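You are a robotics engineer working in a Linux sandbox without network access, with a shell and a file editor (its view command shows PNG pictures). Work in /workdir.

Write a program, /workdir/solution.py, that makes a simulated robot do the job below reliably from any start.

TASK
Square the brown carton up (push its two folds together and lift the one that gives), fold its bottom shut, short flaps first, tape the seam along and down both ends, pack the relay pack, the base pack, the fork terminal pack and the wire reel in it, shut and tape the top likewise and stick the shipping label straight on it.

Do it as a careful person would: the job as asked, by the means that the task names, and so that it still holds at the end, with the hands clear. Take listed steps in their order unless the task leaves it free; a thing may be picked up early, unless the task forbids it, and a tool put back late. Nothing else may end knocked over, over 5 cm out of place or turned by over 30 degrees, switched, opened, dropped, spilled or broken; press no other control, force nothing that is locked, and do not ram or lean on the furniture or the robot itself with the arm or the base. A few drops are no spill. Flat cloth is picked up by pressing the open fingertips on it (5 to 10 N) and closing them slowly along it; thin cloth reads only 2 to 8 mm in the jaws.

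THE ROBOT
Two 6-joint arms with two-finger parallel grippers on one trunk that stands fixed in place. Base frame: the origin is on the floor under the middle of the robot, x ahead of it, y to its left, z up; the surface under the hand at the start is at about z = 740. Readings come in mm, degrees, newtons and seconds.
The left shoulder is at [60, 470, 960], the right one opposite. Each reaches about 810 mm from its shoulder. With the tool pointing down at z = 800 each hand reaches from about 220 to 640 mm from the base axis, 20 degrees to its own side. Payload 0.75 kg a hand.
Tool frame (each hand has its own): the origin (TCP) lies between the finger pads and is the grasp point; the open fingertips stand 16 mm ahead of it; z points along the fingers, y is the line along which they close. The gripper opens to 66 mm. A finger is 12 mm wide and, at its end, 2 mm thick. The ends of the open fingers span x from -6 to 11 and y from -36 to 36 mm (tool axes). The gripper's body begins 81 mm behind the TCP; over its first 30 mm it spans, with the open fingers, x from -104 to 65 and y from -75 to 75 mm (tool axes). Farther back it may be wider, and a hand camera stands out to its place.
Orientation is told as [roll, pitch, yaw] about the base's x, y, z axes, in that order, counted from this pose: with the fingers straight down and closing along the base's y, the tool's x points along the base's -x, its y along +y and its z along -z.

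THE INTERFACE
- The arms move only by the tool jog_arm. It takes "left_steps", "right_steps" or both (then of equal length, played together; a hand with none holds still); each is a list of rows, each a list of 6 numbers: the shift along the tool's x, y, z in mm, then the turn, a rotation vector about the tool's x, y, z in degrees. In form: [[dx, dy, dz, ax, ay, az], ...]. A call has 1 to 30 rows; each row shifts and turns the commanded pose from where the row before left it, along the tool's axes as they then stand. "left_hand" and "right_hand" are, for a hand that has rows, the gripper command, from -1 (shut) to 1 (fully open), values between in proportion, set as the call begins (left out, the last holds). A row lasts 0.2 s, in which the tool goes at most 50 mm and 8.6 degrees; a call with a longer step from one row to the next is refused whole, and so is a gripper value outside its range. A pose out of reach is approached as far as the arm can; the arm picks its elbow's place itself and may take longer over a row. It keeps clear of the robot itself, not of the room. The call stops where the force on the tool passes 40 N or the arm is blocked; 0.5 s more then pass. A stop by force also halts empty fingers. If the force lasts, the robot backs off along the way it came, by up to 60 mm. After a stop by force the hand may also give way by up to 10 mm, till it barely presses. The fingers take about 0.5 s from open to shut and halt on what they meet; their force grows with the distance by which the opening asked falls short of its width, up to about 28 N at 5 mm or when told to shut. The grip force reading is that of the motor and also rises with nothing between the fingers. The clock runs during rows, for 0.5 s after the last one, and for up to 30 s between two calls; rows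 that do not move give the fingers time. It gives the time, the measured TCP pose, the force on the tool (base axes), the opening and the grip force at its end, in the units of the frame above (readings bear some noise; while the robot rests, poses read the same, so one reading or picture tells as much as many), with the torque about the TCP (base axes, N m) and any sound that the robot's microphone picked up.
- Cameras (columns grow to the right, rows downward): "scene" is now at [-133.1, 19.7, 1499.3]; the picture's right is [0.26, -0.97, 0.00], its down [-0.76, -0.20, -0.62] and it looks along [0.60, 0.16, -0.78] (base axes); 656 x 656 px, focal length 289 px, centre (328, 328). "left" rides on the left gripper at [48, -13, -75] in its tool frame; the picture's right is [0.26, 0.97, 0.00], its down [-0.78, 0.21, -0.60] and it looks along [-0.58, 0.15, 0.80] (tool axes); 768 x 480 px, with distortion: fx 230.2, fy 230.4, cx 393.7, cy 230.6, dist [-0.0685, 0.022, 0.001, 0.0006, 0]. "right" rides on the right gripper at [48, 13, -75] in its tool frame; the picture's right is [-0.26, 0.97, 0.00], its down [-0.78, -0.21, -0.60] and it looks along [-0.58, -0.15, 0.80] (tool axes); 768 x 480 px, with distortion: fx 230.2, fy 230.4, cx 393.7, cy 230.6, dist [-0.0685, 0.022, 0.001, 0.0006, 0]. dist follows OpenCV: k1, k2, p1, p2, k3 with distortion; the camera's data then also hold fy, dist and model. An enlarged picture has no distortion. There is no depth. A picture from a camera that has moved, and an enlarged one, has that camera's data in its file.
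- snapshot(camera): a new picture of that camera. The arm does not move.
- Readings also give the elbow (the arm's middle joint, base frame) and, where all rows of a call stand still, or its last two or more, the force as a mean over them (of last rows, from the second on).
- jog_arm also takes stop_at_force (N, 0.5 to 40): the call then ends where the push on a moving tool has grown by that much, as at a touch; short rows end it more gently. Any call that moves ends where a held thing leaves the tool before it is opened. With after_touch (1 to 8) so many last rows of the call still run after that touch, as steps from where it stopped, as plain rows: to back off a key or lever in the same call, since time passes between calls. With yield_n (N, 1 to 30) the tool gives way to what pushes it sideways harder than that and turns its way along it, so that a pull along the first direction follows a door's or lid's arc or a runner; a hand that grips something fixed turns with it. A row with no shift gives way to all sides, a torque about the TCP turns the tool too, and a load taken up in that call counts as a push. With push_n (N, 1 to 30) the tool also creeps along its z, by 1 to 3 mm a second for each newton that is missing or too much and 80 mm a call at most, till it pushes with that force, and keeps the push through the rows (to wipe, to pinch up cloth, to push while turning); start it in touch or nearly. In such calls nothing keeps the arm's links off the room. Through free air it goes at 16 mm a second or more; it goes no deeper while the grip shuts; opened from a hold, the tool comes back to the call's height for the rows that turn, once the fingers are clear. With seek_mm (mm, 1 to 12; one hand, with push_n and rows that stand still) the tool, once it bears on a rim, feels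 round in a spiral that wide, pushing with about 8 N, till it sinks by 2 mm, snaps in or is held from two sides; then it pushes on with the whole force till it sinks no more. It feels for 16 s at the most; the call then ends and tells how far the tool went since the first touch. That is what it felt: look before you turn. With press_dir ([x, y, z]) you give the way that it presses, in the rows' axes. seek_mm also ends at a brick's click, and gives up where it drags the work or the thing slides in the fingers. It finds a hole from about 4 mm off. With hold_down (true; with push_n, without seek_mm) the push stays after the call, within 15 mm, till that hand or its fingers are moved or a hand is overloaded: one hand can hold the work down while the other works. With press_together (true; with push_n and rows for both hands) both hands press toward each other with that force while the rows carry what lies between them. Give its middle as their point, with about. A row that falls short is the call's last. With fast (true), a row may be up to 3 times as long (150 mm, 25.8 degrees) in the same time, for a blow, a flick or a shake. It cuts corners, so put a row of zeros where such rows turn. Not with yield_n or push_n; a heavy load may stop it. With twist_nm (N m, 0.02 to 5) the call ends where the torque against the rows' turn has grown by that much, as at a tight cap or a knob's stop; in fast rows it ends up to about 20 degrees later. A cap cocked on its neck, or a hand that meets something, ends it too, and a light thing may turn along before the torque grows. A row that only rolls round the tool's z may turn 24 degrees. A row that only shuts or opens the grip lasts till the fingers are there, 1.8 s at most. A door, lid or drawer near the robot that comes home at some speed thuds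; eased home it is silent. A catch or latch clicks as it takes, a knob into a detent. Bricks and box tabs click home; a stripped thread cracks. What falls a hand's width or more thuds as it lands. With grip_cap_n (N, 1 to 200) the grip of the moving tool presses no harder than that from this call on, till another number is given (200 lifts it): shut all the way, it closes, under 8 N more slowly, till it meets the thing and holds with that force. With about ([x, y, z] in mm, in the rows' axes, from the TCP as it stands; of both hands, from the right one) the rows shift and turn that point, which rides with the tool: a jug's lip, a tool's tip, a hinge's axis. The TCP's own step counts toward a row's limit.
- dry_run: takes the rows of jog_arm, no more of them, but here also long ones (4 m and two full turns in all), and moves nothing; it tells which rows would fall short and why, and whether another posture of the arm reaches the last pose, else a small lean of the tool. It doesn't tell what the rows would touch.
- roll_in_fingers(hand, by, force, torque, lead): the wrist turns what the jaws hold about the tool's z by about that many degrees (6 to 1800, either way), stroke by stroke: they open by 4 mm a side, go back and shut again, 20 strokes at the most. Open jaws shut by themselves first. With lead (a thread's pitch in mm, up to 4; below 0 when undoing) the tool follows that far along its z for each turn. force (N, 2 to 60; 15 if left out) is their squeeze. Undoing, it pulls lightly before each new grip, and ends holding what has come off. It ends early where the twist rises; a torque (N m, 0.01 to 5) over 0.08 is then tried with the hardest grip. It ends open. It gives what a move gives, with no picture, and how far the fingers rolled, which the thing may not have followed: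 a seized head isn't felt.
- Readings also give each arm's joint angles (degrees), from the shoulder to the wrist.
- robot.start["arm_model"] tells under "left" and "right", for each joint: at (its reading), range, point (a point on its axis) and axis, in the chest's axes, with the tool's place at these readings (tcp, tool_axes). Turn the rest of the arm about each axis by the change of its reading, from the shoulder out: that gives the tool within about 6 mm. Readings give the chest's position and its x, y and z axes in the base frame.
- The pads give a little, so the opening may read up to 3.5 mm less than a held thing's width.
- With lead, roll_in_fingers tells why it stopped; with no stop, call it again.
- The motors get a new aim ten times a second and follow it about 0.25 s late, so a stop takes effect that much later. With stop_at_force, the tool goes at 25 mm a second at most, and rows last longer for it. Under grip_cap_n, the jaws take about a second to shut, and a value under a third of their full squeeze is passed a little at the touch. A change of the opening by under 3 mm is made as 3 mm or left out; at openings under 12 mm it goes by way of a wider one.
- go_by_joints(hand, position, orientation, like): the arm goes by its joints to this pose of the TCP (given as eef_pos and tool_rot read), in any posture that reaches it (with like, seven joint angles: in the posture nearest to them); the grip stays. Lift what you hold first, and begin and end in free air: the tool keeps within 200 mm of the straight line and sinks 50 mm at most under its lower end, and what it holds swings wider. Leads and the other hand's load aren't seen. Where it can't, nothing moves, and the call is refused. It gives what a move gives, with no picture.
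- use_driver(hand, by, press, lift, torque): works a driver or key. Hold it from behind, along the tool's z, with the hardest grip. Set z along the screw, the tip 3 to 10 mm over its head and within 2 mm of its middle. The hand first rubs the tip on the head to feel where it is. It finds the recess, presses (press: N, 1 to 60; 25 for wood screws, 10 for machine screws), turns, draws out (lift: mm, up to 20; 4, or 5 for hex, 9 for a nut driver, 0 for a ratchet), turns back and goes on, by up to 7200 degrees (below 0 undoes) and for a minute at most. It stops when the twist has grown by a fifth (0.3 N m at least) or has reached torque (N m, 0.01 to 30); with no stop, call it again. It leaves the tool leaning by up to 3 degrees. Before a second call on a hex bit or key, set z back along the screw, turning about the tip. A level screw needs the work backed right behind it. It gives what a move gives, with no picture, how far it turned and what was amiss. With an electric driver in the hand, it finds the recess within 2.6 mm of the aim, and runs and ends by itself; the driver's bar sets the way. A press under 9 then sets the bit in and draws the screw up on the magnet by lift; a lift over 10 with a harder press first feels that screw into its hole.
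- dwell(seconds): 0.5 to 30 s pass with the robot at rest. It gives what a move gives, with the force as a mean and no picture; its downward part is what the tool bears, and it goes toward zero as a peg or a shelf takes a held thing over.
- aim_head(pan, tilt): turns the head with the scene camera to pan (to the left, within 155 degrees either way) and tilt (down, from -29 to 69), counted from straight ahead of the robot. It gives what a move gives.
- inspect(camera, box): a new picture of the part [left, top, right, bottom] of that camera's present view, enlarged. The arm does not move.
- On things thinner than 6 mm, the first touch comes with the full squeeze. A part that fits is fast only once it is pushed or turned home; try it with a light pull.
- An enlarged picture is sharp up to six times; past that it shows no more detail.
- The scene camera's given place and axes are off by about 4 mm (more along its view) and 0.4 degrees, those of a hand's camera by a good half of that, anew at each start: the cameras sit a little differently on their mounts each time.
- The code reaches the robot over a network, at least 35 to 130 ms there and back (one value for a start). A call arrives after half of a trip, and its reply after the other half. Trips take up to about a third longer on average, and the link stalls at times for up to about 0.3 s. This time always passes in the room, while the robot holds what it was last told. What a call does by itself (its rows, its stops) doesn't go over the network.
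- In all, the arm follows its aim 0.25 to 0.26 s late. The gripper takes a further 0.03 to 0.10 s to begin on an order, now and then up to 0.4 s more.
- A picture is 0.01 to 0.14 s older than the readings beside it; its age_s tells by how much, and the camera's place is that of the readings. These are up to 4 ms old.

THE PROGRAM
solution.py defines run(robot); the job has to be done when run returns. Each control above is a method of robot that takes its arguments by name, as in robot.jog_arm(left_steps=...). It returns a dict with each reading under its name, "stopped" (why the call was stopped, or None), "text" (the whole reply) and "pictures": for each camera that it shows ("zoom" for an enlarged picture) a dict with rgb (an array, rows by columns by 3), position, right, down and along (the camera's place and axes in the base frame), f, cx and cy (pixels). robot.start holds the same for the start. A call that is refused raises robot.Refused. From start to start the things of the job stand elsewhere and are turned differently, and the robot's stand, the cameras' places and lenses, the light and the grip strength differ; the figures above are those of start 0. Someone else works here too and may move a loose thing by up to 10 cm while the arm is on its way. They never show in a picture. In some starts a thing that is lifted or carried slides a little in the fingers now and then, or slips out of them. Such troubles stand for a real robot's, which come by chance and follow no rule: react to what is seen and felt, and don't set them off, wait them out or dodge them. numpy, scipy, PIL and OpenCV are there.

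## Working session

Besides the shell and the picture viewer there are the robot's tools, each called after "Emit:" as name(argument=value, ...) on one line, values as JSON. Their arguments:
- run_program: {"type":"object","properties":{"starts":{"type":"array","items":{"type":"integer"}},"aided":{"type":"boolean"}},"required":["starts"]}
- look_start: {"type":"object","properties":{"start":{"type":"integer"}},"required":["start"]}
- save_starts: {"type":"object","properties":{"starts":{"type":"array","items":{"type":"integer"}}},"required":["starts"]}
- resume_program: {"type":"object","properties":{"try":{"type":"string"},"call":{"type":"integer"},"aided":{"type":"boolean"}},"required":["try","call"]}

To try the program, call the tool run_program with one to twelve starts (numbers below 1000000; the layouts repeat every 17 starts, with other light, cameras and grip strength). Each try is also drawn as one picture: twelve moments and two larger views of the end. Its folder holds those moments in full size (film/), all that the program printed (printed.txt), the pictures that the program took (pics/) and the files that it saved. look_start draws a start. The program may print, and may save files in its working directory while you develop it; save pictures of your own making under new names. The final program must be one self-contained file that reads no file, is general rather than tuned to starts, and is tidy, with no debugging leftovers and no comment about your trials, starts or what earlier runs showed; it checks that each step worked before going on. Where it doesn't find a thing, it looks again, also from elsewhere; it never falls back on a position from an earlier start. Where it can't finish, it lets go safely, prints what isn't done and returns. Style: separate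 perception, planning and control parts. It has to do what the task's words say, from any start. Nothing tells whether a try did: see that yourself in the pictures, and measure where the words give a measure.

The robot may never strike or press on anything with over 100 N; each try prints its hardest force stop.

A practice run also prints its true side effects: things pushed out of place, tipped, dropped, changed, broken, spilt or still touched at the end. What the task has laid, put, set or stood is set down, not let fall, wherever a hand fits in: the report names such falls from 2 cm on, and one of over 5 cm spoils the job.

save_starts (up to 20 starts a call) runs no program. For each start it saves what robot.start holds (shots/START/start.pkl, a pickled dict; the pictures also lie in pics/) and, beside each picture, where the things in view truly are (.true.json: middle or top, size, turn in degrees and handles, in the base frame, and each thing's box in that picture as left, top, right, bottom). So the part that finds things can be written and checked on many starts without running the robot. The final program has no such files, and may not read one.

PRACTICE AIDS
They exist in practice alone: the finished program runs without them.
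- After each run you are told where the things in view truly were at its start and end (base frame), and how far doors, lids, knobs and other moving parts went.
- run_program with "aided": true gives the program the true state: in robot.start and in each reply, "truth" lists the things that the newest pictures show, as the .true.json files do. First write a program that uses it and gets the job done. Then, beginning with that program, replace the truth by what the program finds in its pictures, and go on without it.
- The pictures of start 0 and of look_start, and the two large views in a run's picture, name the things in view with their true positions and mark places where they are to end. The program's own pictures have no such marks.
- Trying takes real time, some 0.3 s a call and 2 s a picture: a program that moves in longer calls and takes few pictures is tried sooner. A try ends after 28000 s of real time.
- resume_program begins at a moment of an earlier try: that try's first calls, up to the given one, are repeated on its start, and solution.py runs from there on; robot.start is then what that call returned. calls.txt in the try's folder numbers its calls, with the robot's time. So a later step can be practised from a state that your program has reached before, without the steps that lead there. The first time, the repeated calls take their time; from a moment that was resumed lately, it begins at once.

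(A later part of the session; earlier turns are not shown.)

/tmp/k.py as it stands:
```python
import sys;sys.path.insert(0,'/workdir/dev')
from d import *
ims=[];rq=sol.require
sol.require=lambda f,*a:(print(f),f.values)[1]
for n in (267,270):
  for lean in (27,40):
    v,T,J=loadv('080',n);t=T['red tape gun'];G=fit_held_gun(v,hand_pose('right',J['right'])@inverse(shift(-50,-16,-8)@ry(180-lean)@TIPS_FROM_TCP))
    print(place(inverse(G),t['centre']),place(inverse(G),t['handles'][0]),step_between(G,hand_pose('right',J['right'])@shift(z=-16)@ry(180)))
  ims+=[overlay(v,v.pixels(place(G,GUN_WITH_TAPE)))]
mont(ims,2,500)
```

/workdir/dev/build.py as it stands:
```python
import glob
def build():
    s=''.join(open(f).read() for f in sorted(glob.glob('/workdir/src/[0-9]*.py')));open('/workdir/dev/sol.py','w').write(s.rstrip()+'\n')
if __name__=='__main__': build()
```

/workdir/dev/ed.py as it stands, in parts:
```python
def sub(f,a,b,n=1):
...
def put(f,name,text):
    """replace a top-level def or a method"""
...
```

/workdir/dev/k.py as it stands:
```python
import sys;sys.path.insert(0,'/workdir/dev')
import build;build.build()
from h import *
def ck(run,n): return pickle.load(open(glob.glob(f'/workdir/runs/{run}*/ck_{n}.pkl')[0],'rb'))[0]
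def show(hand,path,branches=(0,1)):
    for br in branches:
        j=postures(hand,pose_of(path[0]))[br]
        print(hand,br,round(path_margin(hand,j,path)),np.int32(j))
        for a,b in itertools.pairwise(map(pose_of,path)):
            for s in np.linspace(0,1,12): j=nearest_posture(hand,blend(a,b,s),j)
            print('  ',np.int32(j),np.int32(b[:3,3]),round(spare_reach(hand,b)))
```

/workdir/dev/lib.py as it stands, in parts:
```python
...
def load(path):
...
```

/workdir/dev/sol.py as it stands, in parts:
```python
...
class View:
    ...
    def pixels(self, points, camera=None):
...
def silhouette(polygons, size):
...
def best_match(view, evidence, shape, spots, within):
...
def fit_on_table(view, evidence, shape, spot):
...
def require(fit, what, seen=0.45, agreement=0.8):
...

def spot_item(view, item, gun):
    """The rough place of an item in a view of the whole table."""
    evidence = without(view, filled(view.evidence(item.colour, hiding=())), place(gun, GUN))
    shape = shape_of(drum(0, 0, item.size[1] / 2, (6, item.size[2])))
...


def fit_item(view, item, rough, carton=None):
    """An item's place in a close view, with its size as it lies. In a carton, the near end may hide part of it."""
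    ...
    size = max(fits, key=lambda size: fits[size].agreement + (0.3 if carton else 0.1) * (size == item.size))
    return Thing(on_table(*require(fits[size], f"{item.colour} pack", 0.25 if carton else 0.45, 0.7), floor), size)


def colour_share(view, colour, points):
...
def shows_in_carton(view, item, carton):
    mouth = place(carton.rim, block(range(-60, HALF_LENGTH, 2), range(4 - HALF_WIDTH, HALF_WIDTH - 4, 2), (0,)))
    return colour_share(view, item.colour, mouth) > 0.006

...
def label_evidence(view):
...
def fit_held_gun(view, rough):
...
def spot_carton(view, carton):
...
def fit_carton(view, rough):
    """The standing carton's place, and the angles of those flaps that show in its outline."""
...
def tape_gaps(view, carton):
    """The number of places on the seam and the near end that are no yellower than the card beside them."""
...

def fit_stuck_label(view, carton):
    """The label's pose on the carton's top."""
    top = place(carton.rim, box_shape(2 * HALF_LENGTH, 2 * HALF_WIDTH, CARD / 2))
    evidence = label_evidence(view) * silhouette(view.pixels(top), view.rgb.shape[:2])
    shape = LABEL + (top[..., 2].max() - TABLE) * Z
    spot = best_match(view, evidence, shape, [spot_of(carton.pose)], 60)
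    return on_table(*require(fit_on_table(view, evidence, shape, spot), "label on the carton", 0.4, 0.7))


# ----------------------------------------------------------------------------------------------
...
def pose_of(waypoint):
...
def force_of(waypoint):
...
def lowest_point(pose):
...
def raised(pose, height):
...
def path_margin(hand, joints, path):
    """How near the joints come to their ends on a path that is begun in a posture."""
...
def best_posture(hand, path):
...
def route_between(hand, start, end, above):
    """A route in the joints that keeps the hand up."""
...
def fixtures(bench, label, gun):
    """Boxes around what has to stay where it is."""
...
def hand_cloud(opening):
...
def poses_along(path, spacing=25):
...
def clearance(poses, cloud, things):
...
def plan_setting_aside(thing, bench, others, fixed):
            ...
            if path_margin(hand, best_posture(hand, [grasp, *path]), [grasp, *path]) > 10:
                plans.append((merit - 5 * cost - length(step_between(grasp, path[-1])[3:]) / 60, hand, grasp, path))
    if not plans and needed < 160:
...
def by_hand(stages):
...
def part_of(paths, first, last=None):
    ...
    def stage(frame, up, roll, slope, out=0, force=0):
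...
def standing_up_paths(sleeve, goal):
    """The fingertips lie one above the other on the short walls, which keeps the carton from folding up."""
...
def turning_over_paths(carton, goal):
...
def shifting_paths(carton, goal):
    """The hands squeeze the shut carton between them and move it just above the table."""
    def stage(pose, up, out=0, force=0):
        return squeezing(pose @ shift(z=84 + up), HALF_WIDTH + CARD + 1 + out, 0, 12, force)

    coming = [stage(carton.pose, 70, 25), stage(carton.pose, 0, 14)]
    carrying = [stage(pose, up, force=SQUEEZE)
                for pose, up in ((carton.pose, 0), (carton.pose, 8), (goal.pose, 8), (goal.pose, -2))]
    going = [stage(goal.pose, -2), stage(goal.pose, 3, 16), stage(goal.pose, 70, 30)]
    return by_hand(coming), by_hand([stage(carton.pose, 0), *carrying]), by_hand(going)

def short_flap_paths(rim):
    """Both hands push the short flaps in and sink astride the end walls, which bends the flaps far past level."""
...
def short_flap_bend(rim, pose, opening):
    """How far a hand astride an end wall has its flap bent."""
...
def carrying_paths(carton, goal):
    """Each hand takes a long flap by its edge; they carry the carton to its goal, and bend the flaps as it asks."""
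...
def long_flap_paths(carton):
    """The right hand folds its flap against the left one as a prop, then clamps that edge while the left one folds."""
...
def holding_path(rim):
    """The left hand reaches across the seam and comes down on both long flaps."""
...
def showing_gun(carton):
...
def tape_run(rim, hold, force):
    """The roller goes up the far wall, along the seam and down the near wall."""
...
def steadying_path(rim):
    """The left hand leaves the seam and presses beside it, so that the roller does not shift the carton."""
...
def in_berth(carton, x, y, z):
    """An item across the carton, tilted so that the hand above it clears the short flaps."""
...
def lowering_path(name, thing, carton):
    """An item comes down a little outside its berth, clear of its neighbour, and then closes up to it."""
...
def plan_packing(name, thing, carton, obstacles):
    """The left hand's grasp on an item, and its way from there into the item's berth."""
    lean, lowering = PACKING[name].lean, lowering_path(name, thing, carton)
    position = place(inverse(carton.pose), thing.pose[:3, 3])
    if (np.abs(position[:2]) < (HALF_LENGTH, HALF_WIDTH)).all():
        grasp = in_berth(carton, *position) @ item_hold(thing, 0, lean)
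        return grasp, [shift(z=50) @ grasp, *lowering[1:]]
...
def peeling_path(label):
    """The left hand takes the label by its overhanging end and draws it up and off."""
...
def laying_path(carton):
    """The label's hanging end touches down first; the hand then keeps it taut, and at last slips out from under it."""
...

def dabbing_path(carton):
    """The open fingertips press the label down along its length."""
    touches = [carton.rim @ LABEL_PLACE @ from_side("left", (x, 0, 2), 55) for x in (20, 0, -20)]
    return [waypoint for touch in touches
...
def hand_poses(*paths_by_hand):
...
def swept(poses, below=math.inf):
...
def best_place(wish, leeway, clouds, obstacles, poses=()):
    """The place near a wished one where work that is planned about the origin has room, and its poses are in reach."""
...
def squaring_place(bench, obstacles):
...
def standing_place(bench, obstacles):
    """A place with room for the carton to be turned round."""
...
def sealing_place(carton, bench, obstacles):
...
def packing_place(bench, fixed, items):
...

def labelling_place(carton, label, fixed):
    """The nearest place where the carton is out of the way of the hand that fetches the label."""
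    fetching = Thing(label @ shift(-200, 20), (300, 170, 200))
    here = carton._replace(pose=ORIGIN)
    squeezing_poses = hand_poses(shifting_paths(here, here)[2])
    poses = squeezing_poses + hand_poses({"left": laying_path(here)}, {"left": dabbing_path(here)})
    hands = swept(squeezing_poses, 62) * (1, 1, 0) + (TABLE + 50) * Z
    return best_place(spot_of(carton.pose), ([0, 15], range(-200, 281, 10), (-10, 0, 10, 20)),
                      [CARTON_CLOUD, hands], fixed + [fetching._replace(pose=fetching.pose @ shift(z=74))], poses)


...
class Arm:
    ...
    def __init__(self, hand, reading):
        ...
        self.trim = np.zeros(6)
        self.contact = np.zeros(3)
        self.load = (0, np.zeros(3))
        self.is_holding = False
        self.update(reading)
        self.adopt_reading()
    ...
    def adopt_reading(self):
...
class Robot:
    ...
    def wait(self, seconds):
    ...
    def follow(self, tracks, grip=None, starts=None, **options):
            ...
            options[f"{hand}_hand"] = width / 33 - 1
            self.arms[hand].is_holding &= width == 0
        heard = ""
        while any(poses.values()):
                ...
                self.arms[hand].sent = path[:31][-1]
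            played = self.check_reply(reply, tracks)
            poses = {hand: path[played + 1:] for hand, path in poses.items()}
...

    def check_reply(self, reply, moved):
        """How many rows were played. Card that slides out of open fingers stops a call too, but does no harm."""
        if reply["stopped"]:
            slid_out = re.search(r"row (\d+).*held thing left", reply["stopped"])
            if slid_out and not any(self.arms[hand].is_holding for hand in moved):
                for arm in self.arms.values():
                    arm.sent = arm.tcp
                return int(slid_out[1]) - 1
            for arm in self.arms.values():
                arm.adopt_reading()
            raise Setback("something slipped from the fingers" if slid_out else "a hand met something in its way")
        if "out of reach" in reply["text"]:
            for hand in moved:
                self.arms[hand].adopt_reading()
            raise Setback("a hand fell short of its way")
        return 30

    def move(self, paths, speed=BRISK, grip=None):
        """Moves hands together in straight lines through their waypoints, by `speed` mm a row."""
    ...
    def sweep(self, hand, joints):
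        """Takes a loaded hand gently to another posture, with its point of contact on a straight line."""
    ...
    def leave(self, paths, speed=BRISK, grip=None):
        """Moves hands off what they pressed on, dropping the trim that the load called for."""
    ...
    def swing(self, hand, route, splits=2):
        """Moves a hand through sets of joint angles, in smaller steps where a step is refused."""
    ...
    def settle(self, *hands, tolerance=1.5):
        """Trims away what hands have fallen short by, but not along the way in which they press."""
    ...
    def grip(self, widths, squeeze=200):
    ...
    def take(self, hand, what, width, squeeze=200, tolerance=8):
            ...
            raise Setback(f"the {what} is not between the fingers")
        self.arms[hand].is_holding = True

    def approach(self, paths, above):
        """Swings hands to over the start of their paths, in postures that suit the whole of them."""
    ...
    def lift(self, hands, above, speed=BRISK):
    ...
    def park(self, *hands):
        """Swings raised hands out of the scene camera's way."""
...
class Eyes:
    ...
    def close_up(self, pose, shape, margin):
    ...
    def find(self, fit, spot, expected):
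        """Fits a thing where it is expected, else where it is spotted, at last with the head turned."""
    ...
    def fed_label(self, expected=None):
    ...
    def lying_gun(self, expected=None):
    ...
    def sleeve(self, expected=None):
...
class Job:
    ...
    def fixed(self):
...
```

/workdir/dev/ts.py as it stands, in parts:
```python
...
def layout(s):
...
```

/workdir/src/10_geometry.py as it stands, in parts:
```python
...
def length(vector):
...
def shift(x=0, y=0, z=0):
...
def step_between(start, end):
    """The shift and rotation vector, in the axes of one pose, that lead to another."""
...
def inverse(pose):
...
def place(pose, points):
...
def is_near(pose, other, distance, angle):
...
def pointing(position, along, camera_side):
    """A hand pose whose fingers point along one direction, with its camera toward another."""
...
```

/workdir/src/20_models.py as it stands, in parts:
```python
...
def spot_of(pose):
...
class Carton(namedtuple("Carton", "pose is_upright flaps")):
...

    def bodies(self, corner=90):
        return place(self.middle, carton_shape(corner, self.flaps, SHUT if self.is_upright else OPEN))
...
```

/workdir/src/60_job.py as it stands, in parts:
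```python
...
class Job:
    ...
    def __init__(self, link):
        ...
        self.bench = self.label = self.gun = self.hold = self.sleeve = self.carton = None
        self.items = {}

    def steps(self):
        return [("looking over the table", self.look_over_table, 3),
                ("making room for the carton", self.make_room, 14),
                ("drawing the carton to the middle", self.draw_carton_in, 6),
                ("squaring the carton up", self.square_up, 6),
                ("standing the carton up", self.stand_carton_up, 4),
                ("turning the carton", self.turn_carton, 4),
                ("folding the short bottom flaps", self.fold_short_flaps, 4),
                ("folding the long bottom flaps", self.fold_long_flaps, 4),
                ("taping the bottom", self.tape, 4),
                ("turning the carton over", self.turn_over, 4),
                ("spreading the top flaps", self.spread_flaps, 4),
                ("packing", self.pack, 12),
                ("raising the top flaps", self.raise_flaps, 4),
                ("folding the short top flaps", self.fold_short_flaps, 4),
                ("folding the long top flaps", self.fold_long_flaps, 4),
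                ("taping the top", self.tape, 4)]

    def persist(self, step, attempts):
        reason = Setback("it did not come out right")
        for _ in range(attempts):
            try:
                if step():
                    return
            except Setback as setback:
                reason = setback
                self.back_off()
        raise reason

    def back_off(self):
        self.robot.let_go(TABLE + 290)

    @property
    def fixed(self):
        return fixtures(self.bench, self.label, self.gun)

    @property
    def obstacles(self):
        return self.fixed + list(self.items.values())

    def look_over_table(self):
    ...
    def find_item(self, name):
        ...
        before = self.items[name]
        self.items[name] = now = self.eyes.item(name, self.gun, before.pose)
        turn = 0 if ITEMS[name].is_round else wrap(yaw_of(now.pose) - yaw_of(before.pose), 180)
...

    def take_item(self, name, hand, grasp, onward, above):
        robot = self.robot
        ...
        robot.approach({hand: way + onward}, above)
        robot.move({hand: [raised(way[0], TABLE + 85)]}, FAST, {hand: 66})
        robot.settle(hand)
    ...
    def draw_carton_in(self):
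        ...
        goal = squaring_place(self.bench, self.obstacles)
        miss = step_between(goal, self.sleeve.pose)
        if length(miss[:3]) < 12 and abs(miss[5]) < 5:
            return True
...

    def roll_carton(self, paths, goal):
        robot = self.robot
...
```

```bash
cd /workdir/dev; python3 - <<'E'
from ed import *
sub('20','''    def bodies(self, corner=90):''','''    def local(self, pose):
        return place(inverse(self.pose), pose[:3, 3])

    def holds(self, pose):
        return bool((np.abs(self.local(pose)[:2]) < (HALF_LENGTH, HALF_WIDTH)).all())

    def bodies(self, corner=90):''')
sub('47','''    position = place(inverse(carton.pose), thing.pose[:3, 3])
    if (np.abs(position[:2]) < (HALF_LENGTH, HALF_WIDTH)).all():
        grasp = in_berth(carton, *position) @''','''    if carton.holds(thing.pose):
        grasp = in_berth(carton, *carton.local(thing.pose)) @''')
sub('35','def spot_item(view, item, gun):','def spot_item(view, item, known):')
sub('35','hiding=())), place(gun, GUN))','hiding=())), known)')
sub('35','mouth) > 0.006','mouth) > 0.008')
sub('35','0.25 if carton else 0.45, 0.7)','0.2 if carton else 0.45, 0.7)')
put('55','item','''
    def item(self, name, gun, carton=None, expected=None):
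        def fit(pose):
            around = carton if carton and carton.holds(pose) else None
            return fit_item(self.close_up(pose, 20 * Z, 85), ITEMS[name], pose, around)

        known = shape_of(*place(gun, GUN), *(carton.bodies() if carton else ()))
        return self.find(fit, lambda view: spot_item(view, ITEMS[name], known), expected)
''')
put('55','carton','''
    def view_of(self, carton):
        return self.close_up(np.eye(4), carton.bodies(), 60)

    def carton(self, expected):
        return self.find(lambda rough: fit_carton(self.view_of(rough), rough),
                         lambda view: spot_carton(view, expected), expected)

    def is_label_fed(self, label):
        spots = place(label, block(range(0, 50, 2), range(-30, 31, 2), (FEEDER_HEIGHT,)))
        return colour_share(self.close_up(label, FEEDER, 55), "white", spots) > 0.4
''')
# control
sub('50','''        self.contact = np.zeros(3)
        self.load = (0, np.zeros(3))
        self.is_holding = False
''','''        self.contact = np.zeros(3)
        self.load = (0, np.zeros(3))
        self.taken_at = None
''')
sub('50','''    @property
    def joints(self):''','''    def unload(self):
        self.contact, self.load, self.taken_at = np.zeros(3), (0, np.zeros(3)), None

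    @property
    def is_holding(self):
        return self.taken_at is not None

    @property
    def joints(self):''')
sub('50','''            self.arms[hand].is_holding &= width == 0
''','''            if width:
                self.arms[hand].unload()
''')
put('50','check_reply','''
    def check_reply(self, reply, moved):
        """How many rows were played. Card that slides out of open fingers stops a call too, but does no harm."""
        stop = reply["stopped"] or ""
        slid_out = re.search(r"row (\\d+).*held thing left", stop)
        if slid_out and not any(self.arms[hand].is_holding for hand in moved):
            for arm in self.arms.values():
                arm.sent = arm.tcp
            return int(slid_out[1]) - 1
        shortfalls = np.float64(re.findall(r"short by ([\\d.]+) mm and ([\\d.]+)", reply["text"]))
        if stop or (shortfalls > 6).any():
            for hand in SIDE if stop else moved:
                self.arms[hand].adopt_reading()
                if slid_out:
                    self.arms[hand].unload()
            raise Setback("something slipped from the fingers" if slid_out else "a hand did not get along its way")
        return 30
''')
sub('50','self.arms[hand].is_holding = True','self.arms[hand].taken_at = self.arms[hand].goal')
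put('50','let_go','''
    def put_back(self, hand):
        """Takes what a hand holds over the carton's height and sets it down where it was taken from."""
        arm = self.arms[hand]
        taken = hand_pose(hand, arm.taken_at)
        self.leave({hand: [shift(z=max(1, TABLE + OVER_FLAPS - place(arm.aim, arm.contact)[2])) @ arm.aim]})
        self.sweep(hand, nearest_posture(hand, shift(z=OVER_FLAPS - 15) @ taken, arm.taken_at))
        self.move({hand: [shift(z=110) @ taken]})
        self.move({hand: [shift(z=2) @ taken]}, SLOW)
        arm.unload()
        self.move({hand: [shift(z=-2) @ taken]}, SLOW)
        self.grip({hand: min(66, arm.opening + 34)})
        self.move({hand: [taken @ shift(z=-45)]})

    def let_go(self, above):
        """Puts back what is held, draws the hands off and parks them, as far as each of these can be done."""
        for hand, arm in self.arms.items():
            for _ in range(2):
                with contextlib.suppress(Setback):
                    if arm.is_holding:
                        self.put_back(hand)
        for hand, arm in self.arms.items():
            for back, up in ((25, 10), (0, 30), (50, 0)):
                with contextlib.suppress(Setback):
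                    if lowest_point(arm.aim) < above:
                        self.grip({hand: min(66, arm.opening + 20)})
                        clear = shift(z=up) @ arm.aim @ shift(z=-back)
                        self.leave({hand: [clear, raised(clear, above)]})
                    self.park(hand)
                    break
''')
s=open('../src/60_job.py').read()
a=s.index('    def steps(self):');b=s.index('    @property\n    def fixed')
s=s[:a]+'''    def steps(self):
        return [("looking over the table", self.look_over_table, 3),
                ("making room for the carton", self.make_room, 16),
                ("drawing the carton to the middle", self.draw_carton_in, 7),
                ("squaring the carton up", self.square_up, 6),
                ("standing the carton up", self.stand_carton_up, 4),
                *self.sealing_steps("bottom"),
                ("turning the carton over", self.turn_over, 4),
                ("spreading the top flaps", self.spread_flaps, 5),
                *((f"packing the {name}", functools.partial(self.pack, name), 8) for name in PACKING),
                *self.sealing_steps("top"),
                ("clearing the way to the label", self.place_for_labelling, 5),
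                ("sticking the label on", self.stick_label, 4),
                ("pressing the label down", self.press_label, 3)]

    def sealing_steps(self, end):
        return [(f"placing the carton to shut its {end}", self.place_for_sealing, 5),
                (f"folding the short {end} flaps", self.fold_short_flaps, 5),
                (f"folding the long {end} flaps", self.fold_long_flaps, 4),
                (f"taping the {end}", self.tape, 6)]

    def persist(self, step, attempts):
        reason = Setback("it did not come out right")
        for attempt in range(attempts):
            self.attempt = attempt
            try:
                if step():
                    return
            except Setback as setback:
                reason = setback
                self.back_off()
        raise reason

    def back_off(self):
        self.robot.let_go(TABLE + 280)

    def is_placed(self, pose, goal):
        return is_near(pose, goal, 10 + 3 * self.attempt, 4 + 2 * self.attempt)

'''+s[b:]
s=s.replace('''        self.items = {}

''','''        self.items = {}
        self.attempt = 0
        self.is_far_end_taped = False

''',1)
s=s.replace("self.eyes.item(name, self.gun, before.pose)","self.eyes.item(name, self.gun, self.carton, before.pose)")
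s=s.replace('''        miss = step_between(goal, self.sleeve.pose)
        if length(miss[:3]) < 12 and abs(miss[5]) < 5:''','''        if self.is_placed(self.sleeve.pose, goal):''')
s=s.replace("def take_item(self, name, hand, grasp, onward, above):","def take_item(self, name, hand, grasp, onward, above, waiting=TABLE + 85):").replace("raised(way[0], TABLE + 85)","raised(way[0], waiting)")
a=s.index('    def roll_carton(')
s=s[:a]+'''    def see_carton(self):
        self.carton = self.eyes.carton(self.carton)
        return self.carton

    def carry_between_hands(self, paths, goal):
        robot = self.robot
        coming, carrying, going = paths
        robot.approach({hand: coming[hand] + carrying[hand] for hand in SIDE}, TABLE + 200)
        robot.move(coming, grip=dict.fromkeys(SIDE, 66))
        robot.settle(*SIDE)
        robot.move(carrying, 12)
        self.carton = goal
        robot.move(going, 12)

    def carry_by_flaps(self, goal, hold_seconds=0.5):
        robot = self.robot
        paths = carrying_paths(self.carton, goal)
        above = self.carton.rim[2, 3] + 100
        robot.lift(SIDE, above)
        robot.approach(paths, above)
        robot.move(part_of(paths, 0, 1), grip=dict.fromkeys(SIDE, 55))
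        robot.move(part_of(paths, 1, 2), 12)
        robot.grip(dict.fromkeys(SIDE, 0), 15)
        if not all(1 < arm.opening < 9 for arm in robot.arms.values()):
            raise Setback("a long flap is not between the fingers")
        robot.move(part_of(paths, 2, -1), 10)
        self.carton = self.carton._replace(pose=goal.pose)
        robot.wait(hold_seconds)
        robot.grip(dict.fromkeys(SIDE, 55))
        robot.move(part_of(paths, -1))
        robot.lift(SIDE, above)
        robot.park()

    def stand_carton_up(self):
        if self.carton is None:
            self.sleeve = self.eyes.sleeve(self.sleeve)
            goal = Carton(standing_place(self.bench, self.obstacles), False, OPEN)
            self.carry_between_hands(standing_up_paths(self.sleeve, goal), goal)
        return bool(self.see_carton())

    def place_for_sealing(self):
        carton = self.see_carton()
        goal = carton._replace(pose=sealing_place(carton, self.bench, self.obstacles))
        if self.is_placed(carton.pose, goal.pose):
            return True
        self.carry_by_flaps(goal)
        return False

    def fold_short_flaps(self):
        robot, carton = self.robot, self.see_carton()
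        if min(carton.short_flaps) > 84 - 4 * self.attempt:
            return True
        paths = short_flap_paths(carton.rim)
        above = carton.rim[2, 3] + 100
        robot.approach(paths, above)
        robot.move(part_of(paths, 0, 2), grip=dict.fromkeys(SIDE, 60))
        robot.move(part_of(paths, 2), SLOW)
        robot.grip(dict.fromkeys(SIDE, 21), 12)
        robot.wait(CREASE_SECONDS)
        near, far = (CREASE_SHARE * short_flap_bend(carton.rim, arm.pose, arm.opening) for arm in robot.arms.values())
        self.carton = carton.with_short_flaps(far, near)
        robot.grip(dict.fromkeys(SIDE, 60))
        robot.lift(SIDE, above)
        robot.park()
        return False

    def fold_long_flaps(self):
        robot, carton = self.robot, self.see_carton()
        if min(carton.long_flaps) > 32:
            return True
        paths = long_flap_paths(carton)
        above = carton.rim[2, 3] + 85
        robot.approach(paths, above)
        robot.move(part_of(paths, 0, 2), grip=dict.fromkeys(SIDE, 66))
        robot.move(part_of(paths, 2), SLOW)
        robot.wait(CREASE_SECONDS)
        self.carton = carton.with_long_flaps(90 * CREASE_SHARE, 90 * CREASE_SHARE)
        robot.lift(SIDE, above)
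        robot.park()
        return False

    def tape(self):
        carton = self.see_carton()
        if self.is_far_end_taped and not tape_gaps(self.eyes.view_of(carton), carton):
            self.gun, self.is_far_end_taped = self.eyes.lying_gun(self.gun), False
            return True
        self.take_gun()
        self.show_gun()
        self.run_tape(4 + min(2, self.attempt))
        self.robot.put_back("right")
        self.robot.lift(["right"], TABLE + 150)
        self.robot.park("right")
        return False

    def take_gun(self):
        robot, arm = self.robot, self.robot.arms["right"]
        self.gun = gun = self.eyes.lying_gun(self.gun)
        grasp = gun @ GUN_TAKEN
        robot.swing("right", route_between("right", arm.goal, postures("right", shift(z=110) @ grasp)[0], TABLE + 120))
        robot.move({"right": [shift(z=60) @ grasp]}, grip={"right": 55})
        robot.settle("right")
        self.gun = self.eyes.lying_gun(gun)
        if not is_near(gun, self.gun, 8, 6):
            raise Setback("the tape gun was moved")
        robot.move({"right": [grasp]}, SLOW)
        robot.take("right", "tape gun", 21, 14, 5)
        self.adopt_hold(GUN_HANGING)
        robot.move({"right": [shift(z=110) @ grasp]}, SLOW)
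        robot.grip({"right": 0})
        robot.move({"right": [shift(z=190) @ grasp]})

    def adopt_hold(self, hold):
        arm = self.robot.arms["right"]
        self.hold = hold
        arm.load, arm.contact = (GUN_WEIGHT, place(inverse(hold), 20 * X)), place(inverse(hold), ROLLER)

    def show_gun(self):
        """The gun turns in the fingers under its own weight, so its hold is measured as it hangs."""
        robot, arm = self.robot, self.robot.arms["right"]
        robot.sweep("right", postures("right", showing_gun(self.carton) @ self.hold)[0])
        rough = arm.pose @ inverse(self.hold)
        self.adopt_hold(inverse(fit_held_gun(self.eyes.close_up(rough, GUN_WITH_TAPE, 45), rough)) @ arm.pose)

    def run_tape(self, force):
        robot, right = self.robot, self.robot.arms["right"]
        holding = holding_path(self.carton.rim)
        above = self.carton.rim[2, 3] + 70
        robot.approach({"left": holding}, above)
        robot.move({"left": holding[:2]}, grip={"left": 50})
        robot.move({"left": holding[2:]}, SLOW)
        shut = self.eyes.carton(self.carton._replace(flaps=SHUT))
        if min(shut.long_flaps) < 80:
            raise Setback("the long flaps are not held down")
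        run = tape_run(shut.rim, self.hold, force)
        beside = shift(z=above - TABLE - 200) @ showing_gun(shut) @ self.hold
        robot.move({"right": [beside]}, FAST)
        robot.sweep("right", postures("right", run.far_end[0])[0])
        self.is_far_end_taped |= "rip" in self.roll_on_wall(run.far_end)
        robot.sweep("right", postures("right", run.first_stretch[0])[1])
        robot.settle("right", tolerance=4)
        robot.move({"right": run.first_stretch}, 6)
        robot.move({"left": steadying_path(shut.rim)}, 12)
        robot.move({"right": run.second_stretch}, 6)
        self.carton = shut
        sunk = place(inverse(shut.rim) @ right.pose, right.contact)[2] - CARD / 2 - ROLLER_RADIUS
        self.roll_on_wall(tape_run(shut.rim @ shift(z=sunk), self.hold, force).near_end)
        robot.lift(["left"], above)
        robot.park("left")
        robot.sweep("right", postures("right", beside)[0])

    def roll_on_wall(self, path):
        """The left hand takes up the roller's push, so that the carton stays put. Returns what was heard."""
        robot, left = self.robot, self.robot.arms["left"]
        robot.move({"right": path[:2]}, 12)
        robot.settle("right", tolerance=4)
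        bracing = [Press(left.aim, left.force - force_of(waypoint)) for waypoint in path[2:]]
        return robot.move({"right": path[2:], "left": bracing}, 6)

    def turn_over(self):
        if not self.carton.is_upright:
            goal = Carton(packing_place(self.bench, self.fixed, self.items), True, OPEN)
            self.carry_between_hands(turning_over_paths(self.see_carton(), goal), goal)
            self.robot.lift(SIDE, TABLE + 210)
        return bool(self.see_carton())

    def spread_flaps(self):
        carton = self.see_carton()
        goal = carton._replace(pose=packing_place(self.bench, self.fixed, self.items))
        if self.is_placed(carton.pose, goal.pose):
            goal = carton
            if max(carton.long_flaps) < -30:
                return True
        self.carry_by_flaps(goal.with_long_flaps(FLAP_SPREAD, FLAP_SPREAD), CREASE_SECONDS)
        self.carton = goal.with_long_flaps(FLAP_SPREAD * CREASE_SHARE, FLAP_SPREAD * CREASE_SHARE)
        return False

    def is_packed(self, name):
        carton, berth = self.see_carton(), PACKING[name]
        try:
            self.find_item(name)
        except Setback:
            if shows_in_carton(self.eyes.view_of(carton), ITEMS[name], carton):
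                return True
            raise
        pose = self.items[name].pose
        return carton.holds(pose) and abs(carton.local(pose)[0] - berth.position[0]) < berth.slack + self.attempt ** 3 / 8

    def pack(self, name):
        if self.is_packed(name):
            del self.items[name]
            return True
        robot, carton, thing = self.robot, self.carton, self.items[name]
        grasp, path = plan_packing(name, thing, carton, [other for other in self.obstacles if other is not thing])
        above = TABLE + OVER_FLAPS
        self.take_item(name, "left", grasp, path, above, above if carton.holds(thing.pose) else TABLE + 85)
        robot.move({"left": path[:-3]})
        robot.settle("left", tolerance=2)
        robot.move({"left": path[-3:]}, SLOW)
        if not is_near(robot.arms["left"].pose, path[-1].pose, 26, 15):
            raise Setback(f"the {name} does not go down into the carton")
        robot.grip({"left": min(66, thing.size[1] + 8)})
        self.items[name] = Thing(carton.pose @ shift(*PACKING[name].position) @ rz(90), thing.size)
        over = lowering_path(name, thing, carton)[0]
        robot.move({"left": [path[-1].pose @ shift(z=-45)]}, SLOW)
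        robot.move({"left": [over, shift(y=200) @ over]}, FAST)
        return False

    def place_for_labelling(self):
        carton = self.see_carton()
        goal = carton._replace(pose=labelling_place(carton, self.label, self.fixed))
        if is_near(carton.pose, goal.pose, 11 + 5 * self.attempt, 11):
            return True
        self.carry_between_hands(shifting_paths(carton, goal), goal)
        self.robot.lift(SIDE, TABLE + 150)
        self.robot.park()
        return False

    def stick_label(self):
        robot = self.robot
        self.label = self.eyes.fed_label(self.label)
        peeling, laying = peeling_path(self.label), laying_path(self.see_carton())
        robot.approach({"left": peeling + laying}, TABLE + 150)
        robot.move({"left": peeling[:2]}, grip={"left": 40})
        robot.settle("left")
        robot.move({"left": peeling[2:3]}, 6)
        robot.take("left", "label", 0, 10)
        robot.move({"left": peeling[3:]}, 6)
        robot.move({"left": laying[:2]})
        if self.eyes.is_label_fed(self.label):
            robot.grip({"left": 40})
            raise Setback("the label has stayed on its feeder")
        robot.settle("left")
        robot.move({"left": laying[2:-2]}, CREEP)
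        robot.grip({"left": 8})
        robot.move({"left": laying[-2:]}, 6)
        robot.lift(["left"], TABLE + 180)
        robot.park()
        return True

    def press_label(self):
        robot, carton = self.robot, self.see_carton()
        path = dabbing_path(fit_stuck_label(self.eyes.view_of(carton), carton))
        robot.approach({"left": path}, TABLE + 170)
        robot.move({"left": path[:1]}, grip={"left": 56})
        robot.move({"left": path}, 6)
        robot.lift(["left"], TABLE + 180)
        robot.park()
        carton = self.see_carton()
        if not is_near(fit_stuck_label(self.eyes.view_of(carton), carton), carton.rim @ LABEL_PLACE, 45, 8):
            raise Setback("the label does not lie straight")
        return True


'''
open('../src/60_job.py','w').write(s)
sub('47','''def dabbing_path(carton):''','''def dabbing_path(label):''')
sub('47','carton.rim @ LABEL_PLACE @ from_side','label @ from_side')
sub('48','dabbing_path(here)','dabbing_path(here.rim @ LABEL_PLACE)')
put('35','fit_stuck_label','''
def fit_stuck_label(view, carton):
    """The label's pose on the carton's top."""
    top = place(carton.rim, box_shape(2 * HALF_LENGTH, 2 * HALF_WIDTH, CARD / 2))
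    evidence = label_evidence(view) * silhouette(view.pixels(top), view.rgb.shape[:2])
    height = top[..., 2].max() - TABLE
    spot = best_match(view, evidence, LABEL + height * Z, [spot_of(carton.pose)], 60)
    return on_table(*require(fit_on_table(view, evidence, LABEL + height * Z, spot), "stuck label", 0.4, 0.7), height)
''')
E
cat > t2.py <<'E'
from ts import *
S=pickle.load(open('staged.pkl','rb'))
for s in range(17):
    b,label,gun,flat,items=layout(s);F=fixtures(b,label,gun);I=S[s];O=F+list(I.values());t0=time.time()
    top=sealing_place(Carton(ORIGIN,True,(0,-42,0,-42)),b,F);pk=packing_place(b,F,I)
    P=[squaring_place(b,O),standing_place(b,O),sealing_place(Carton(ORIGIN,False,OPEN),b,O),pk,top,labelling_place(Carton(top,True,SHUT),label,F)]
    o=''
    for n,t in I.items():
        try: g,p=plan_packing(n,t,Carton(pk,True,OPEN),[x for x in O if x is not t]);o+=f' {np.degrees(np.arccos(-g[2,2])):.0f}'
        except Setback as e: o+=' X'
    path=peeling_path(label)+laying_path(Carton(P[-1],True,SHUT))
    print(s,b.near,np.int32(spot_of(label)),*[np.int32(np.round(spot_of(p))) for p in P],o,round(path_margin('left',best_posture('left',path),path)),f'{time.time()-t0:.0f}s')
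E
python3 t2.py
```

```text
0 218 [569 158 -10] [333 -10   0] [326 -20 -90] [326 -55 -16] [326   0   0] [334 -55 -21] [334 -55 -21]  8 8 0 12 18 2s
1 216 [531 107 -13] [321 -10   0] [332 -20 -90] [324 -55 -16] [324   0   0] [332 -55 -26] [332 -55 -26]  8 8 0 12 20 2s
2 266 [580  10   0] [381 -10   0] [366 -20 -90] [366 -55 -21] [374   0   0] [366 -55 -21] [ 366 -155   -1]  8 8 0 12 10 2s
3 260 [600 140  20] [375 -10   0] [360 -20 -90] [360 -55 -21] [368   0   0] [360 -55 -21] [ 360 -145   -1]  8 8 0 12 18 2s
4 264 [587  10  -1] [379 -10   0] [364 -20 -90] [372 -55 -21] [372   0   0] [372 -55 -21] [ 372 -145   -1]  8 8 0 12 17 2s
5 220 [545  12 -21] [335 -10   0] [328 -40 -90] [328 -55 -16] [328   0   0] [336 -55 -21] [336 -85 -21]  8 8 0 12 47 2s
6 264 [596  54   6] [379 -10   0] [364 -20 -90] [372 -55 -21] [372   0   0] [372 -55 -21] [ 372 -145   -1]  8 8 0 12 17 1s
7 228 [563  89   8] [343 -10   0] [328 -20 -90] [344 -55 -21] [336   0   0] [336 -55 -21] [ 336 -125   -1]  8 8 0 12 21 2s
8 270 [606 -61  -2] [385 -50   0] [370 -20 -90] [378 -65 -21] [370 -20   0] [370 -65 -26] [385 155  -6]  8 8 0 12 -4 2s
9 218 [556 141   2] [333 -10   0] [326 -20 -90] [326 -55 -16] [326   0   0] [334 -55 -21] [334 -65 -21]  8 8 0 12 17 2s
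10 266 [575 216  -6] [371 -10   0] [366 -20 -90] [374 -55 -21] [374   0   0] [374 -55 -21] [374 -55 -21]  8 8 0 12 16 2s
11 224 [509 136  14] [319 -90   0] [332 -20 -90] [324   5 -16] [332   0   0] [332 -55 -21] [ 332 -125  -11]  8 8 0 12 32 2s
12 216 [527  74   1] [321 -20   0] [324 -20 -90] [324 -55 -16] [324   0   0] [332 -55 -26] [ 332 -125  -16]  1 8 0 12 40 2s
13 262 [580  60   0] [377 -10   0] [362 -20 -90] [370 -55 -21] [370   0   0] [370 -55 -21] [ 370 -125  -11]  8 8 0 12 37 2s
14 216 [573 -49  -5] [331 -70   0] [332 -20 -90] [324 -85 -16] [324 -40   0] [332 -55 -26] [ 332 -195   -6]  8 8 0 12 10 3s
15 220 [530  60   0] [325 -10   0] [328 -20 -90] [328 -55 -16] [328   0   0] [336 -55 -21] [ 336 -125  -11]  8 8 0 12 34 2s
16 218 [514  19   1] [313 -10   0] [326 -50 -90] [326 -85 -16] [326   0   0] [334 -75 -26] [ 334 -165   -6]  8 8 0 12 20 2s
```

```bash
cd /workdir/dev; python3 - <<'E'
from ed import *
put('48','labelling_place','''
def labelling_place(carton, label, fixed):
    """The nearest place to the right where the carton is out of the way of the hand that fetches the label."""
    fetching = Thing(label @ shift(-200, 20, FEEDER_HEIGHT), (300, 170, 200))
    here = carton._replace(pose=ORIGIN)
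    shifting = hand_poses(shifting_paths(here, here)[2])
    poses = shifting + hand_poses({"left": laying_path(here)}, {"left": dabbing_path(here.rim @ LABEL_PLACE)})
    return best_place(spot_of(carton.pose), ([0], range(-200, 1, 10), (-10, 0, 10)),
                      [CARTON_CLOUD, CARTON_CLOUD + 60 * Z, swept(shifting, 50)], [*fixed, fetching], poses)
''')
E
cat > fake.py <<'E'
"""kinematic dry run of the whole job on all layouts"""
from ts import *
import traceback
from multiprocessing import Pool
def one(s):
    b,label,gun,flat,items=layout(s);log={};cur=['']
    class L: start=pickle.load(open(f'/workdir/shots/{s}/start.pkl','rb'))
    job=Job(L);R=job.robot;E=job.eyes
    def where():
        f=sys._getframe()
        while not isinstance(f.f_locals.get('self'),Job): f=f.f_back
        return f'{cur[0]}.{f.f_code.co_name}:{f.f_lineno}'
    def note(k,v): k=where()+k;log[k]=min(log.get(k,99),round(v))
    def check(h,j):
        P=hand_pose(h,j);c=clearance([P],hand_cloud(40),job.fixed[:2]+job.fixed[4:])
        if c<8 and 'label' not in where(): note(h[0]+' clr',c)
    def follow(tracks,grip=None,starts=None,**o):
        for h,w in (grip or {}).items():
            R.arms[h].opening=max(w,3)
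            if w: R.arms[h].unload()
        for h,t in tracks.items():
            a=R.arms[h];J=np.array([a.goal]+[j for j,_ in t]);a.goal,a.force=t[-1];a.read_joints=a.goal
            if sys._getframe(1).f_code.co_name=='move' and np.abs(J[:,4]).min()<9: note(h[0]+' q5',np.abs(J[:,4]).min())
            m=min(map(joint_margin,J))
            if m<10: note(h[0]+' lim',m)
            for j in J[::3]: check(h,j)
        return 'rip'
    def swing(h,route,splits=2):
        a=R.arms[h]
        for j in route:
            for k in np.linspace(a.goal,j,8): check(h,k)
            a.goal=a.read_joints=j;a.force=np.zeros(3)
    def take(h,*a,**k): R.arms[h].taken_at=R.arms[h].goal
    R.follow,R.swing,R.take,R.wait=follow,swing,take,lambda s:0
    for a in R.arms.values(): a.goal=a.read_joints=PARKED
    job.bench,job.label,job.gun,job.sleeve,job.items=b,label,gun,Sleeve(flat,2),items
    E.item=lambda n,g,c,e:Thing(e,ITEMS[n].size);E.sleeve=E.carton=E.lying_gun=E.fed_label=lambda e:e;E.close_up=E.view_of=lambda *a:0;E.is_label_fed=lambda l:False
    sol.fit_held_gun=lambda v,r:r;sol.tape_gaps=lambda *a:0;sol.fit_stuck_label=lambda v,c:c.rim@LABEL_PLACE
    o=''
    for i,(name,step,n) in enumerate(job.steps()):
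        if not i: continue
        cur[0]=i
        try:
            for job.attempt in range(n):
                if step(): break
            else: o+=f' EXHAUSTED {name}'
        except Setback as e: o+=f' FAIL {name}: {e} '+' '.join(f'{f.name}:{f.lineno}' for f in traceback.extract_tb(e.__traceback__)[1:3]);break
    return f'{s}{o} '+' | '.join(f'{k}={v}' for k,v in log.items())
if __name__=='__main__':
    for r in Pool(4).imap(one,[int(a) for a in sys.argv[1:]] or range(17)): print(r[:420])
E
nproc; time OMP_NUM_THREADS=1 python3 fake.py
```

```text
2
0 
1 
2 
3 1.make_room:1846l clr=-40 | 1.make_room:1847l clr=-40 | 1.make_room:1848l clr=-40 | 1.make_room:1849l clr=-50 | 1.make_room:1853l clr=-48
4 1.make_room:1846r clr=-5
5 
6 
7 
8 FAIL clearing the way to the label: a joint of the left arm would reach its end place_for_labelling:2121 carry_between_hands:1919 
9 
10 
11 1.make_room:1846l clr=-43 | 1.make_room:1847l clr=-43 | 1.make_room:1848l clr=-43 | 1.make_room:1849l clr=-49 | 1.make_room:1853l clr=-50 | 19.carry_between_hands:1919l clr=5
12 1.make_room:1847l clr=4 | 1.make_room:1848l clr=4 | 1.make_room:1849l clr=4 | 19.carry_between_hands:1917r clr=-2 | 19.carry_between_hands:1919l clr=5 | 19.carry_between_hands:1919r clr=-5
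13 
14 19.carry_between_hands:1917r clr=-2 | 19.carry_between_hands:1919r clr=-5
15 19.carry_between_hands:1919l clr=5
16 19.carry_between_hands:1917r clr=-2 | 19.carry_between_hands:1919l clr=4 | 19.carry_between_hands:1919r clr=-3 | 19.carry_between_hands:1921l clr=5
real	2m38.621s
user	4m58.637s
sys	0m9.135s
```

```bash
cd /workdir/dev; python3 - <<'E'
from ed import *
sub('44','shift(z=84 + up), HALF_WIDTH + CARD + 1 + out, 0, 12, force)','shift(z=88 + up), HALF_WIDTH + CARD + 1 + out, 0, 16, force)')
sub('44','move it just above the table','slide it over the table')
sub('44','''    carrying = [stage(pose, up, force=SQUEEZE)
                for pose, up in ((carton.pose, 0), (carton.pose, 8), (goal.pose, 8), (goal.pose, -2))]
    going = [stage(goal.pose, -2), stage(goal.pose, 3, 16), stage(goal.pose, 70, 30)]
    return by_hand(coming), by_hand([stage(carton.pose, 0), *carrying]), by_hand(going)''','''    sliding = [stage(carton.pose, 0), stage(carton.pose, 0, force=SQUEEZE), stage(goal.pose, 0, force=SQUEEZE)]
    going = [stage(goal.pose, 0), stage(goal.pose, 3, 16), stage(goal.pose, 70, 30)]
    return by_hand(coming), by_hand(sliding), by_hand(going)''')
sub('42','''                plans.append((merit - 5 * cost - length(step_between(grasp, path[-1])[3:]) / 60, hand, grasp, path))''','''                tight = max(0, 10 - clearance(poses_along(path), hand_cloud(66), fixed))
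                turn = length(step_between(grasp, path[-1])[3:])
                plans.append((merit - 5 * cost - tight - turn / 60, hand, grasp, path))''')
E
time OMP_NUM_THREADS=1 python3 fake.py 3 8 11 12 14 16; cd ..; cat > solution.py <<'E'
import sys; sys.path.insert(0,'/workdir/dev'); import h
def run(robot): h.go(robot, setbacks=1)
E
```

```text
3 
8 FAIL clearing the way to the label: a joint of the left arm would reach its end place_for_labelling:2122 carry_between_hands:1920 
11 
12 19.carry_between_hands:1920r clr=6
14 19.carry_between_hands:1920r clr=6
16 19.carry_between_hands:1920r clr=6
real	0m56.404s
user	1m41.889s
sys	0m3.835s
```

```bash
cd /workdir/dev; cat > t1.py <<'E'
from k import *
from ts import layout
b,label,gun,flat,items=layout(8);F=fixtures(b,label,gun)
C=Carton(on_table(370,-65,-26),True,SHUT);G=C._replace(pose=labelling_place(C,label,F));print(spot_of(G.pose))
c,s,g=shifting_paths(C,G)
show('left',c['left']+s['left']+g['left'],[1])
show('left',peeling_path(label)[-1:]+laying_path(G),[1])
show('left',dabbing_path(G.rim@LABEL_PLACE)[:2],[0])
E
python3 t1.py
```

```text
[ 370. -235.  -16.]
left 1 -2 [  29   47   75 -101  -78   59]
   [ 30  56  72 -99 -76  52] [410  18 828] 68
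   [ 32  56  72 -98 -75  53] [404   6 828] 66
   [ 32  56  72 -98 -75  53] [404   6 828] 66
   [ 47  70  42 -94 -54  73] [ 391 -159  828] 4
   [ 47  70  42 -94 -54  73] [ 391 -159  828] 4
   [ 46  67  47 -92 -56  69] [ 396 -143  831] 13
   [ 45  57  53 -95 -57  74] [ 400 -130  898] 24
left 1 9 [ 65  53  44 114 -62  -3]
   [ 77  57  39 110 -49  -3] [ 359 -196  957] -41
   [ 78  60  39 109 -49   0] [ 359 -196  922] -37
   [ 78  62  39 108 -49   1] [ 359 -196  901] -36
   [ 79  64  39 108 -51   3] [ 350 -194  885] -31
   [ 79  65  39 108 -52   4] [ 344 -192  869] -28
   [ 80  67  39 107 -52   6] [ 341 -191  852] -27
   [ 84  66  39 110 -61   5] [ 301 -180  859] -11
   [ 86  59  39 113 -67   0] [ 279 -173  927] -6
left 0 17 [ 58  62  39  37  28 -65]
   [ 58  64  39  38  27 -66] [ 398 -207  846] -87
```

```bash
cd /workdir/dev; cat > t1.py <<'E'
from k import *
from ts import layout
def minq5(path):
    j=best_posture('left',path);m=99;j0=j
    for P in poses_along(path,10): j=nearest_posture('left',P,j);m=min(m,abs(j[4]))
    return f"{m:.0f}/{path_margin('left',j0,path):.0f}/{min(spare_reach('left',pose_of(p)) for p in path):.0f}"
for sw in (0,25,35,45,60):
    sol.LABEL_PINCH=pointing((0, 0, 0), (cos(25), 0, -sin(25)), -Y) @ ry(sw)@ TIPS_FROM_TCP
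    o=[]
    for s,y in ((8,-120),(14,-110),(16,-75),(5,-55),(3,-55),(11,-55),(10,-55)):
        b,label,gun,flat,items=layout(s);C=Carton(on_table(b.near+108,y,-21),True,SHUT)
        cl=clearance(poses_along(peeling_path(label)),hand_cloud(40),[Thing(C.pose,(226,156,105))])
        o.append(f"{minq5(peeling_path(label))} {minq5(laying_path(C))} {minq5(peeling_path(label)+laying_path(C))} c{cl:.0f}")
    print(sw,sol.LABEL_PINCH[:3,2],*o,sep='\n   ')
E
python3 t1.py
```

```text
0
   [ 0.91  0.   -0.42]
   44/-4/-23 48/51/82 44/-4/-23 c-37
   50/12/14 52/45/103 50/12/14 c-18
   56/40/80 51/16/137 51/40/80 c-29
   34/21/127 50/19/156 34/19/127 c-3
   62/33/65 46/17/147 46/33/65 c18
   62/22/132 50/18/155 50/18/132 c9
   38/34/221 46/16/145 38/16/145 c140
25
   [ 0.82 -0.42 -0.38]
   23/24/35 19/34/137 19/24/35 c-3
   24/25/70 25/40/164 24/25/70 c-0
   36/37/145 25/34/196 25/34/145 c-3
   17/64/151 25/31/214 17/51/151 c38
   41/33/137 21/24/199 21/24/137 c44
   47/41/205 25/30/213 25/30/205 c32
   24/43/242 21/23/196 21/43/196 c174
35
   [ 0.74 -0.57 -0.35]
   16/29/46 14/64/147 14/29/46 c1
   17/47/80 20/59/178 17/47/80 c9
   29/22/160 22/51/209 22/51/160 c4
   24/21/145 23/47/226 22/40/145 c44
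   35/34/156 20/49/208 20/49/156 c56
   40/31/226 22/47/225 22/47/225 c45
   32/21/234 20/50/205 20/44/205 c191
45
   [ 0.64 -0.71 -0.3 ]
   12/28/50 21/42/150 12/28/50 c7
   16/44/82 23/56/185 16/44/82 c22
   27/61/167 26/49/214 26/49/167 c16
   36/39/132 28/45/231 28/26/132 c43
   30/61/168 28/43/209 26/43/168 c70
   36/50/238 28/45/229 28/45/229 c60
   43/39/218 28/42/205 28/32/205 c202
60
   [ 0.45 -0.87 -0.21]
   25/17/40 37/31/139 25/17/40 c5
   30/32/70 37/21/178 30/21/70 c20
   35/49/161 41/23/206 35/31/161 c19
   53/45/99 43/25/221 43/25/99 c43
   33/54/169 44/33/195 33/25/169 c93
   40/42/239 43/26/218 40/30/218 c85
   60/52/181 44/34/191 44/34/181 c200
```

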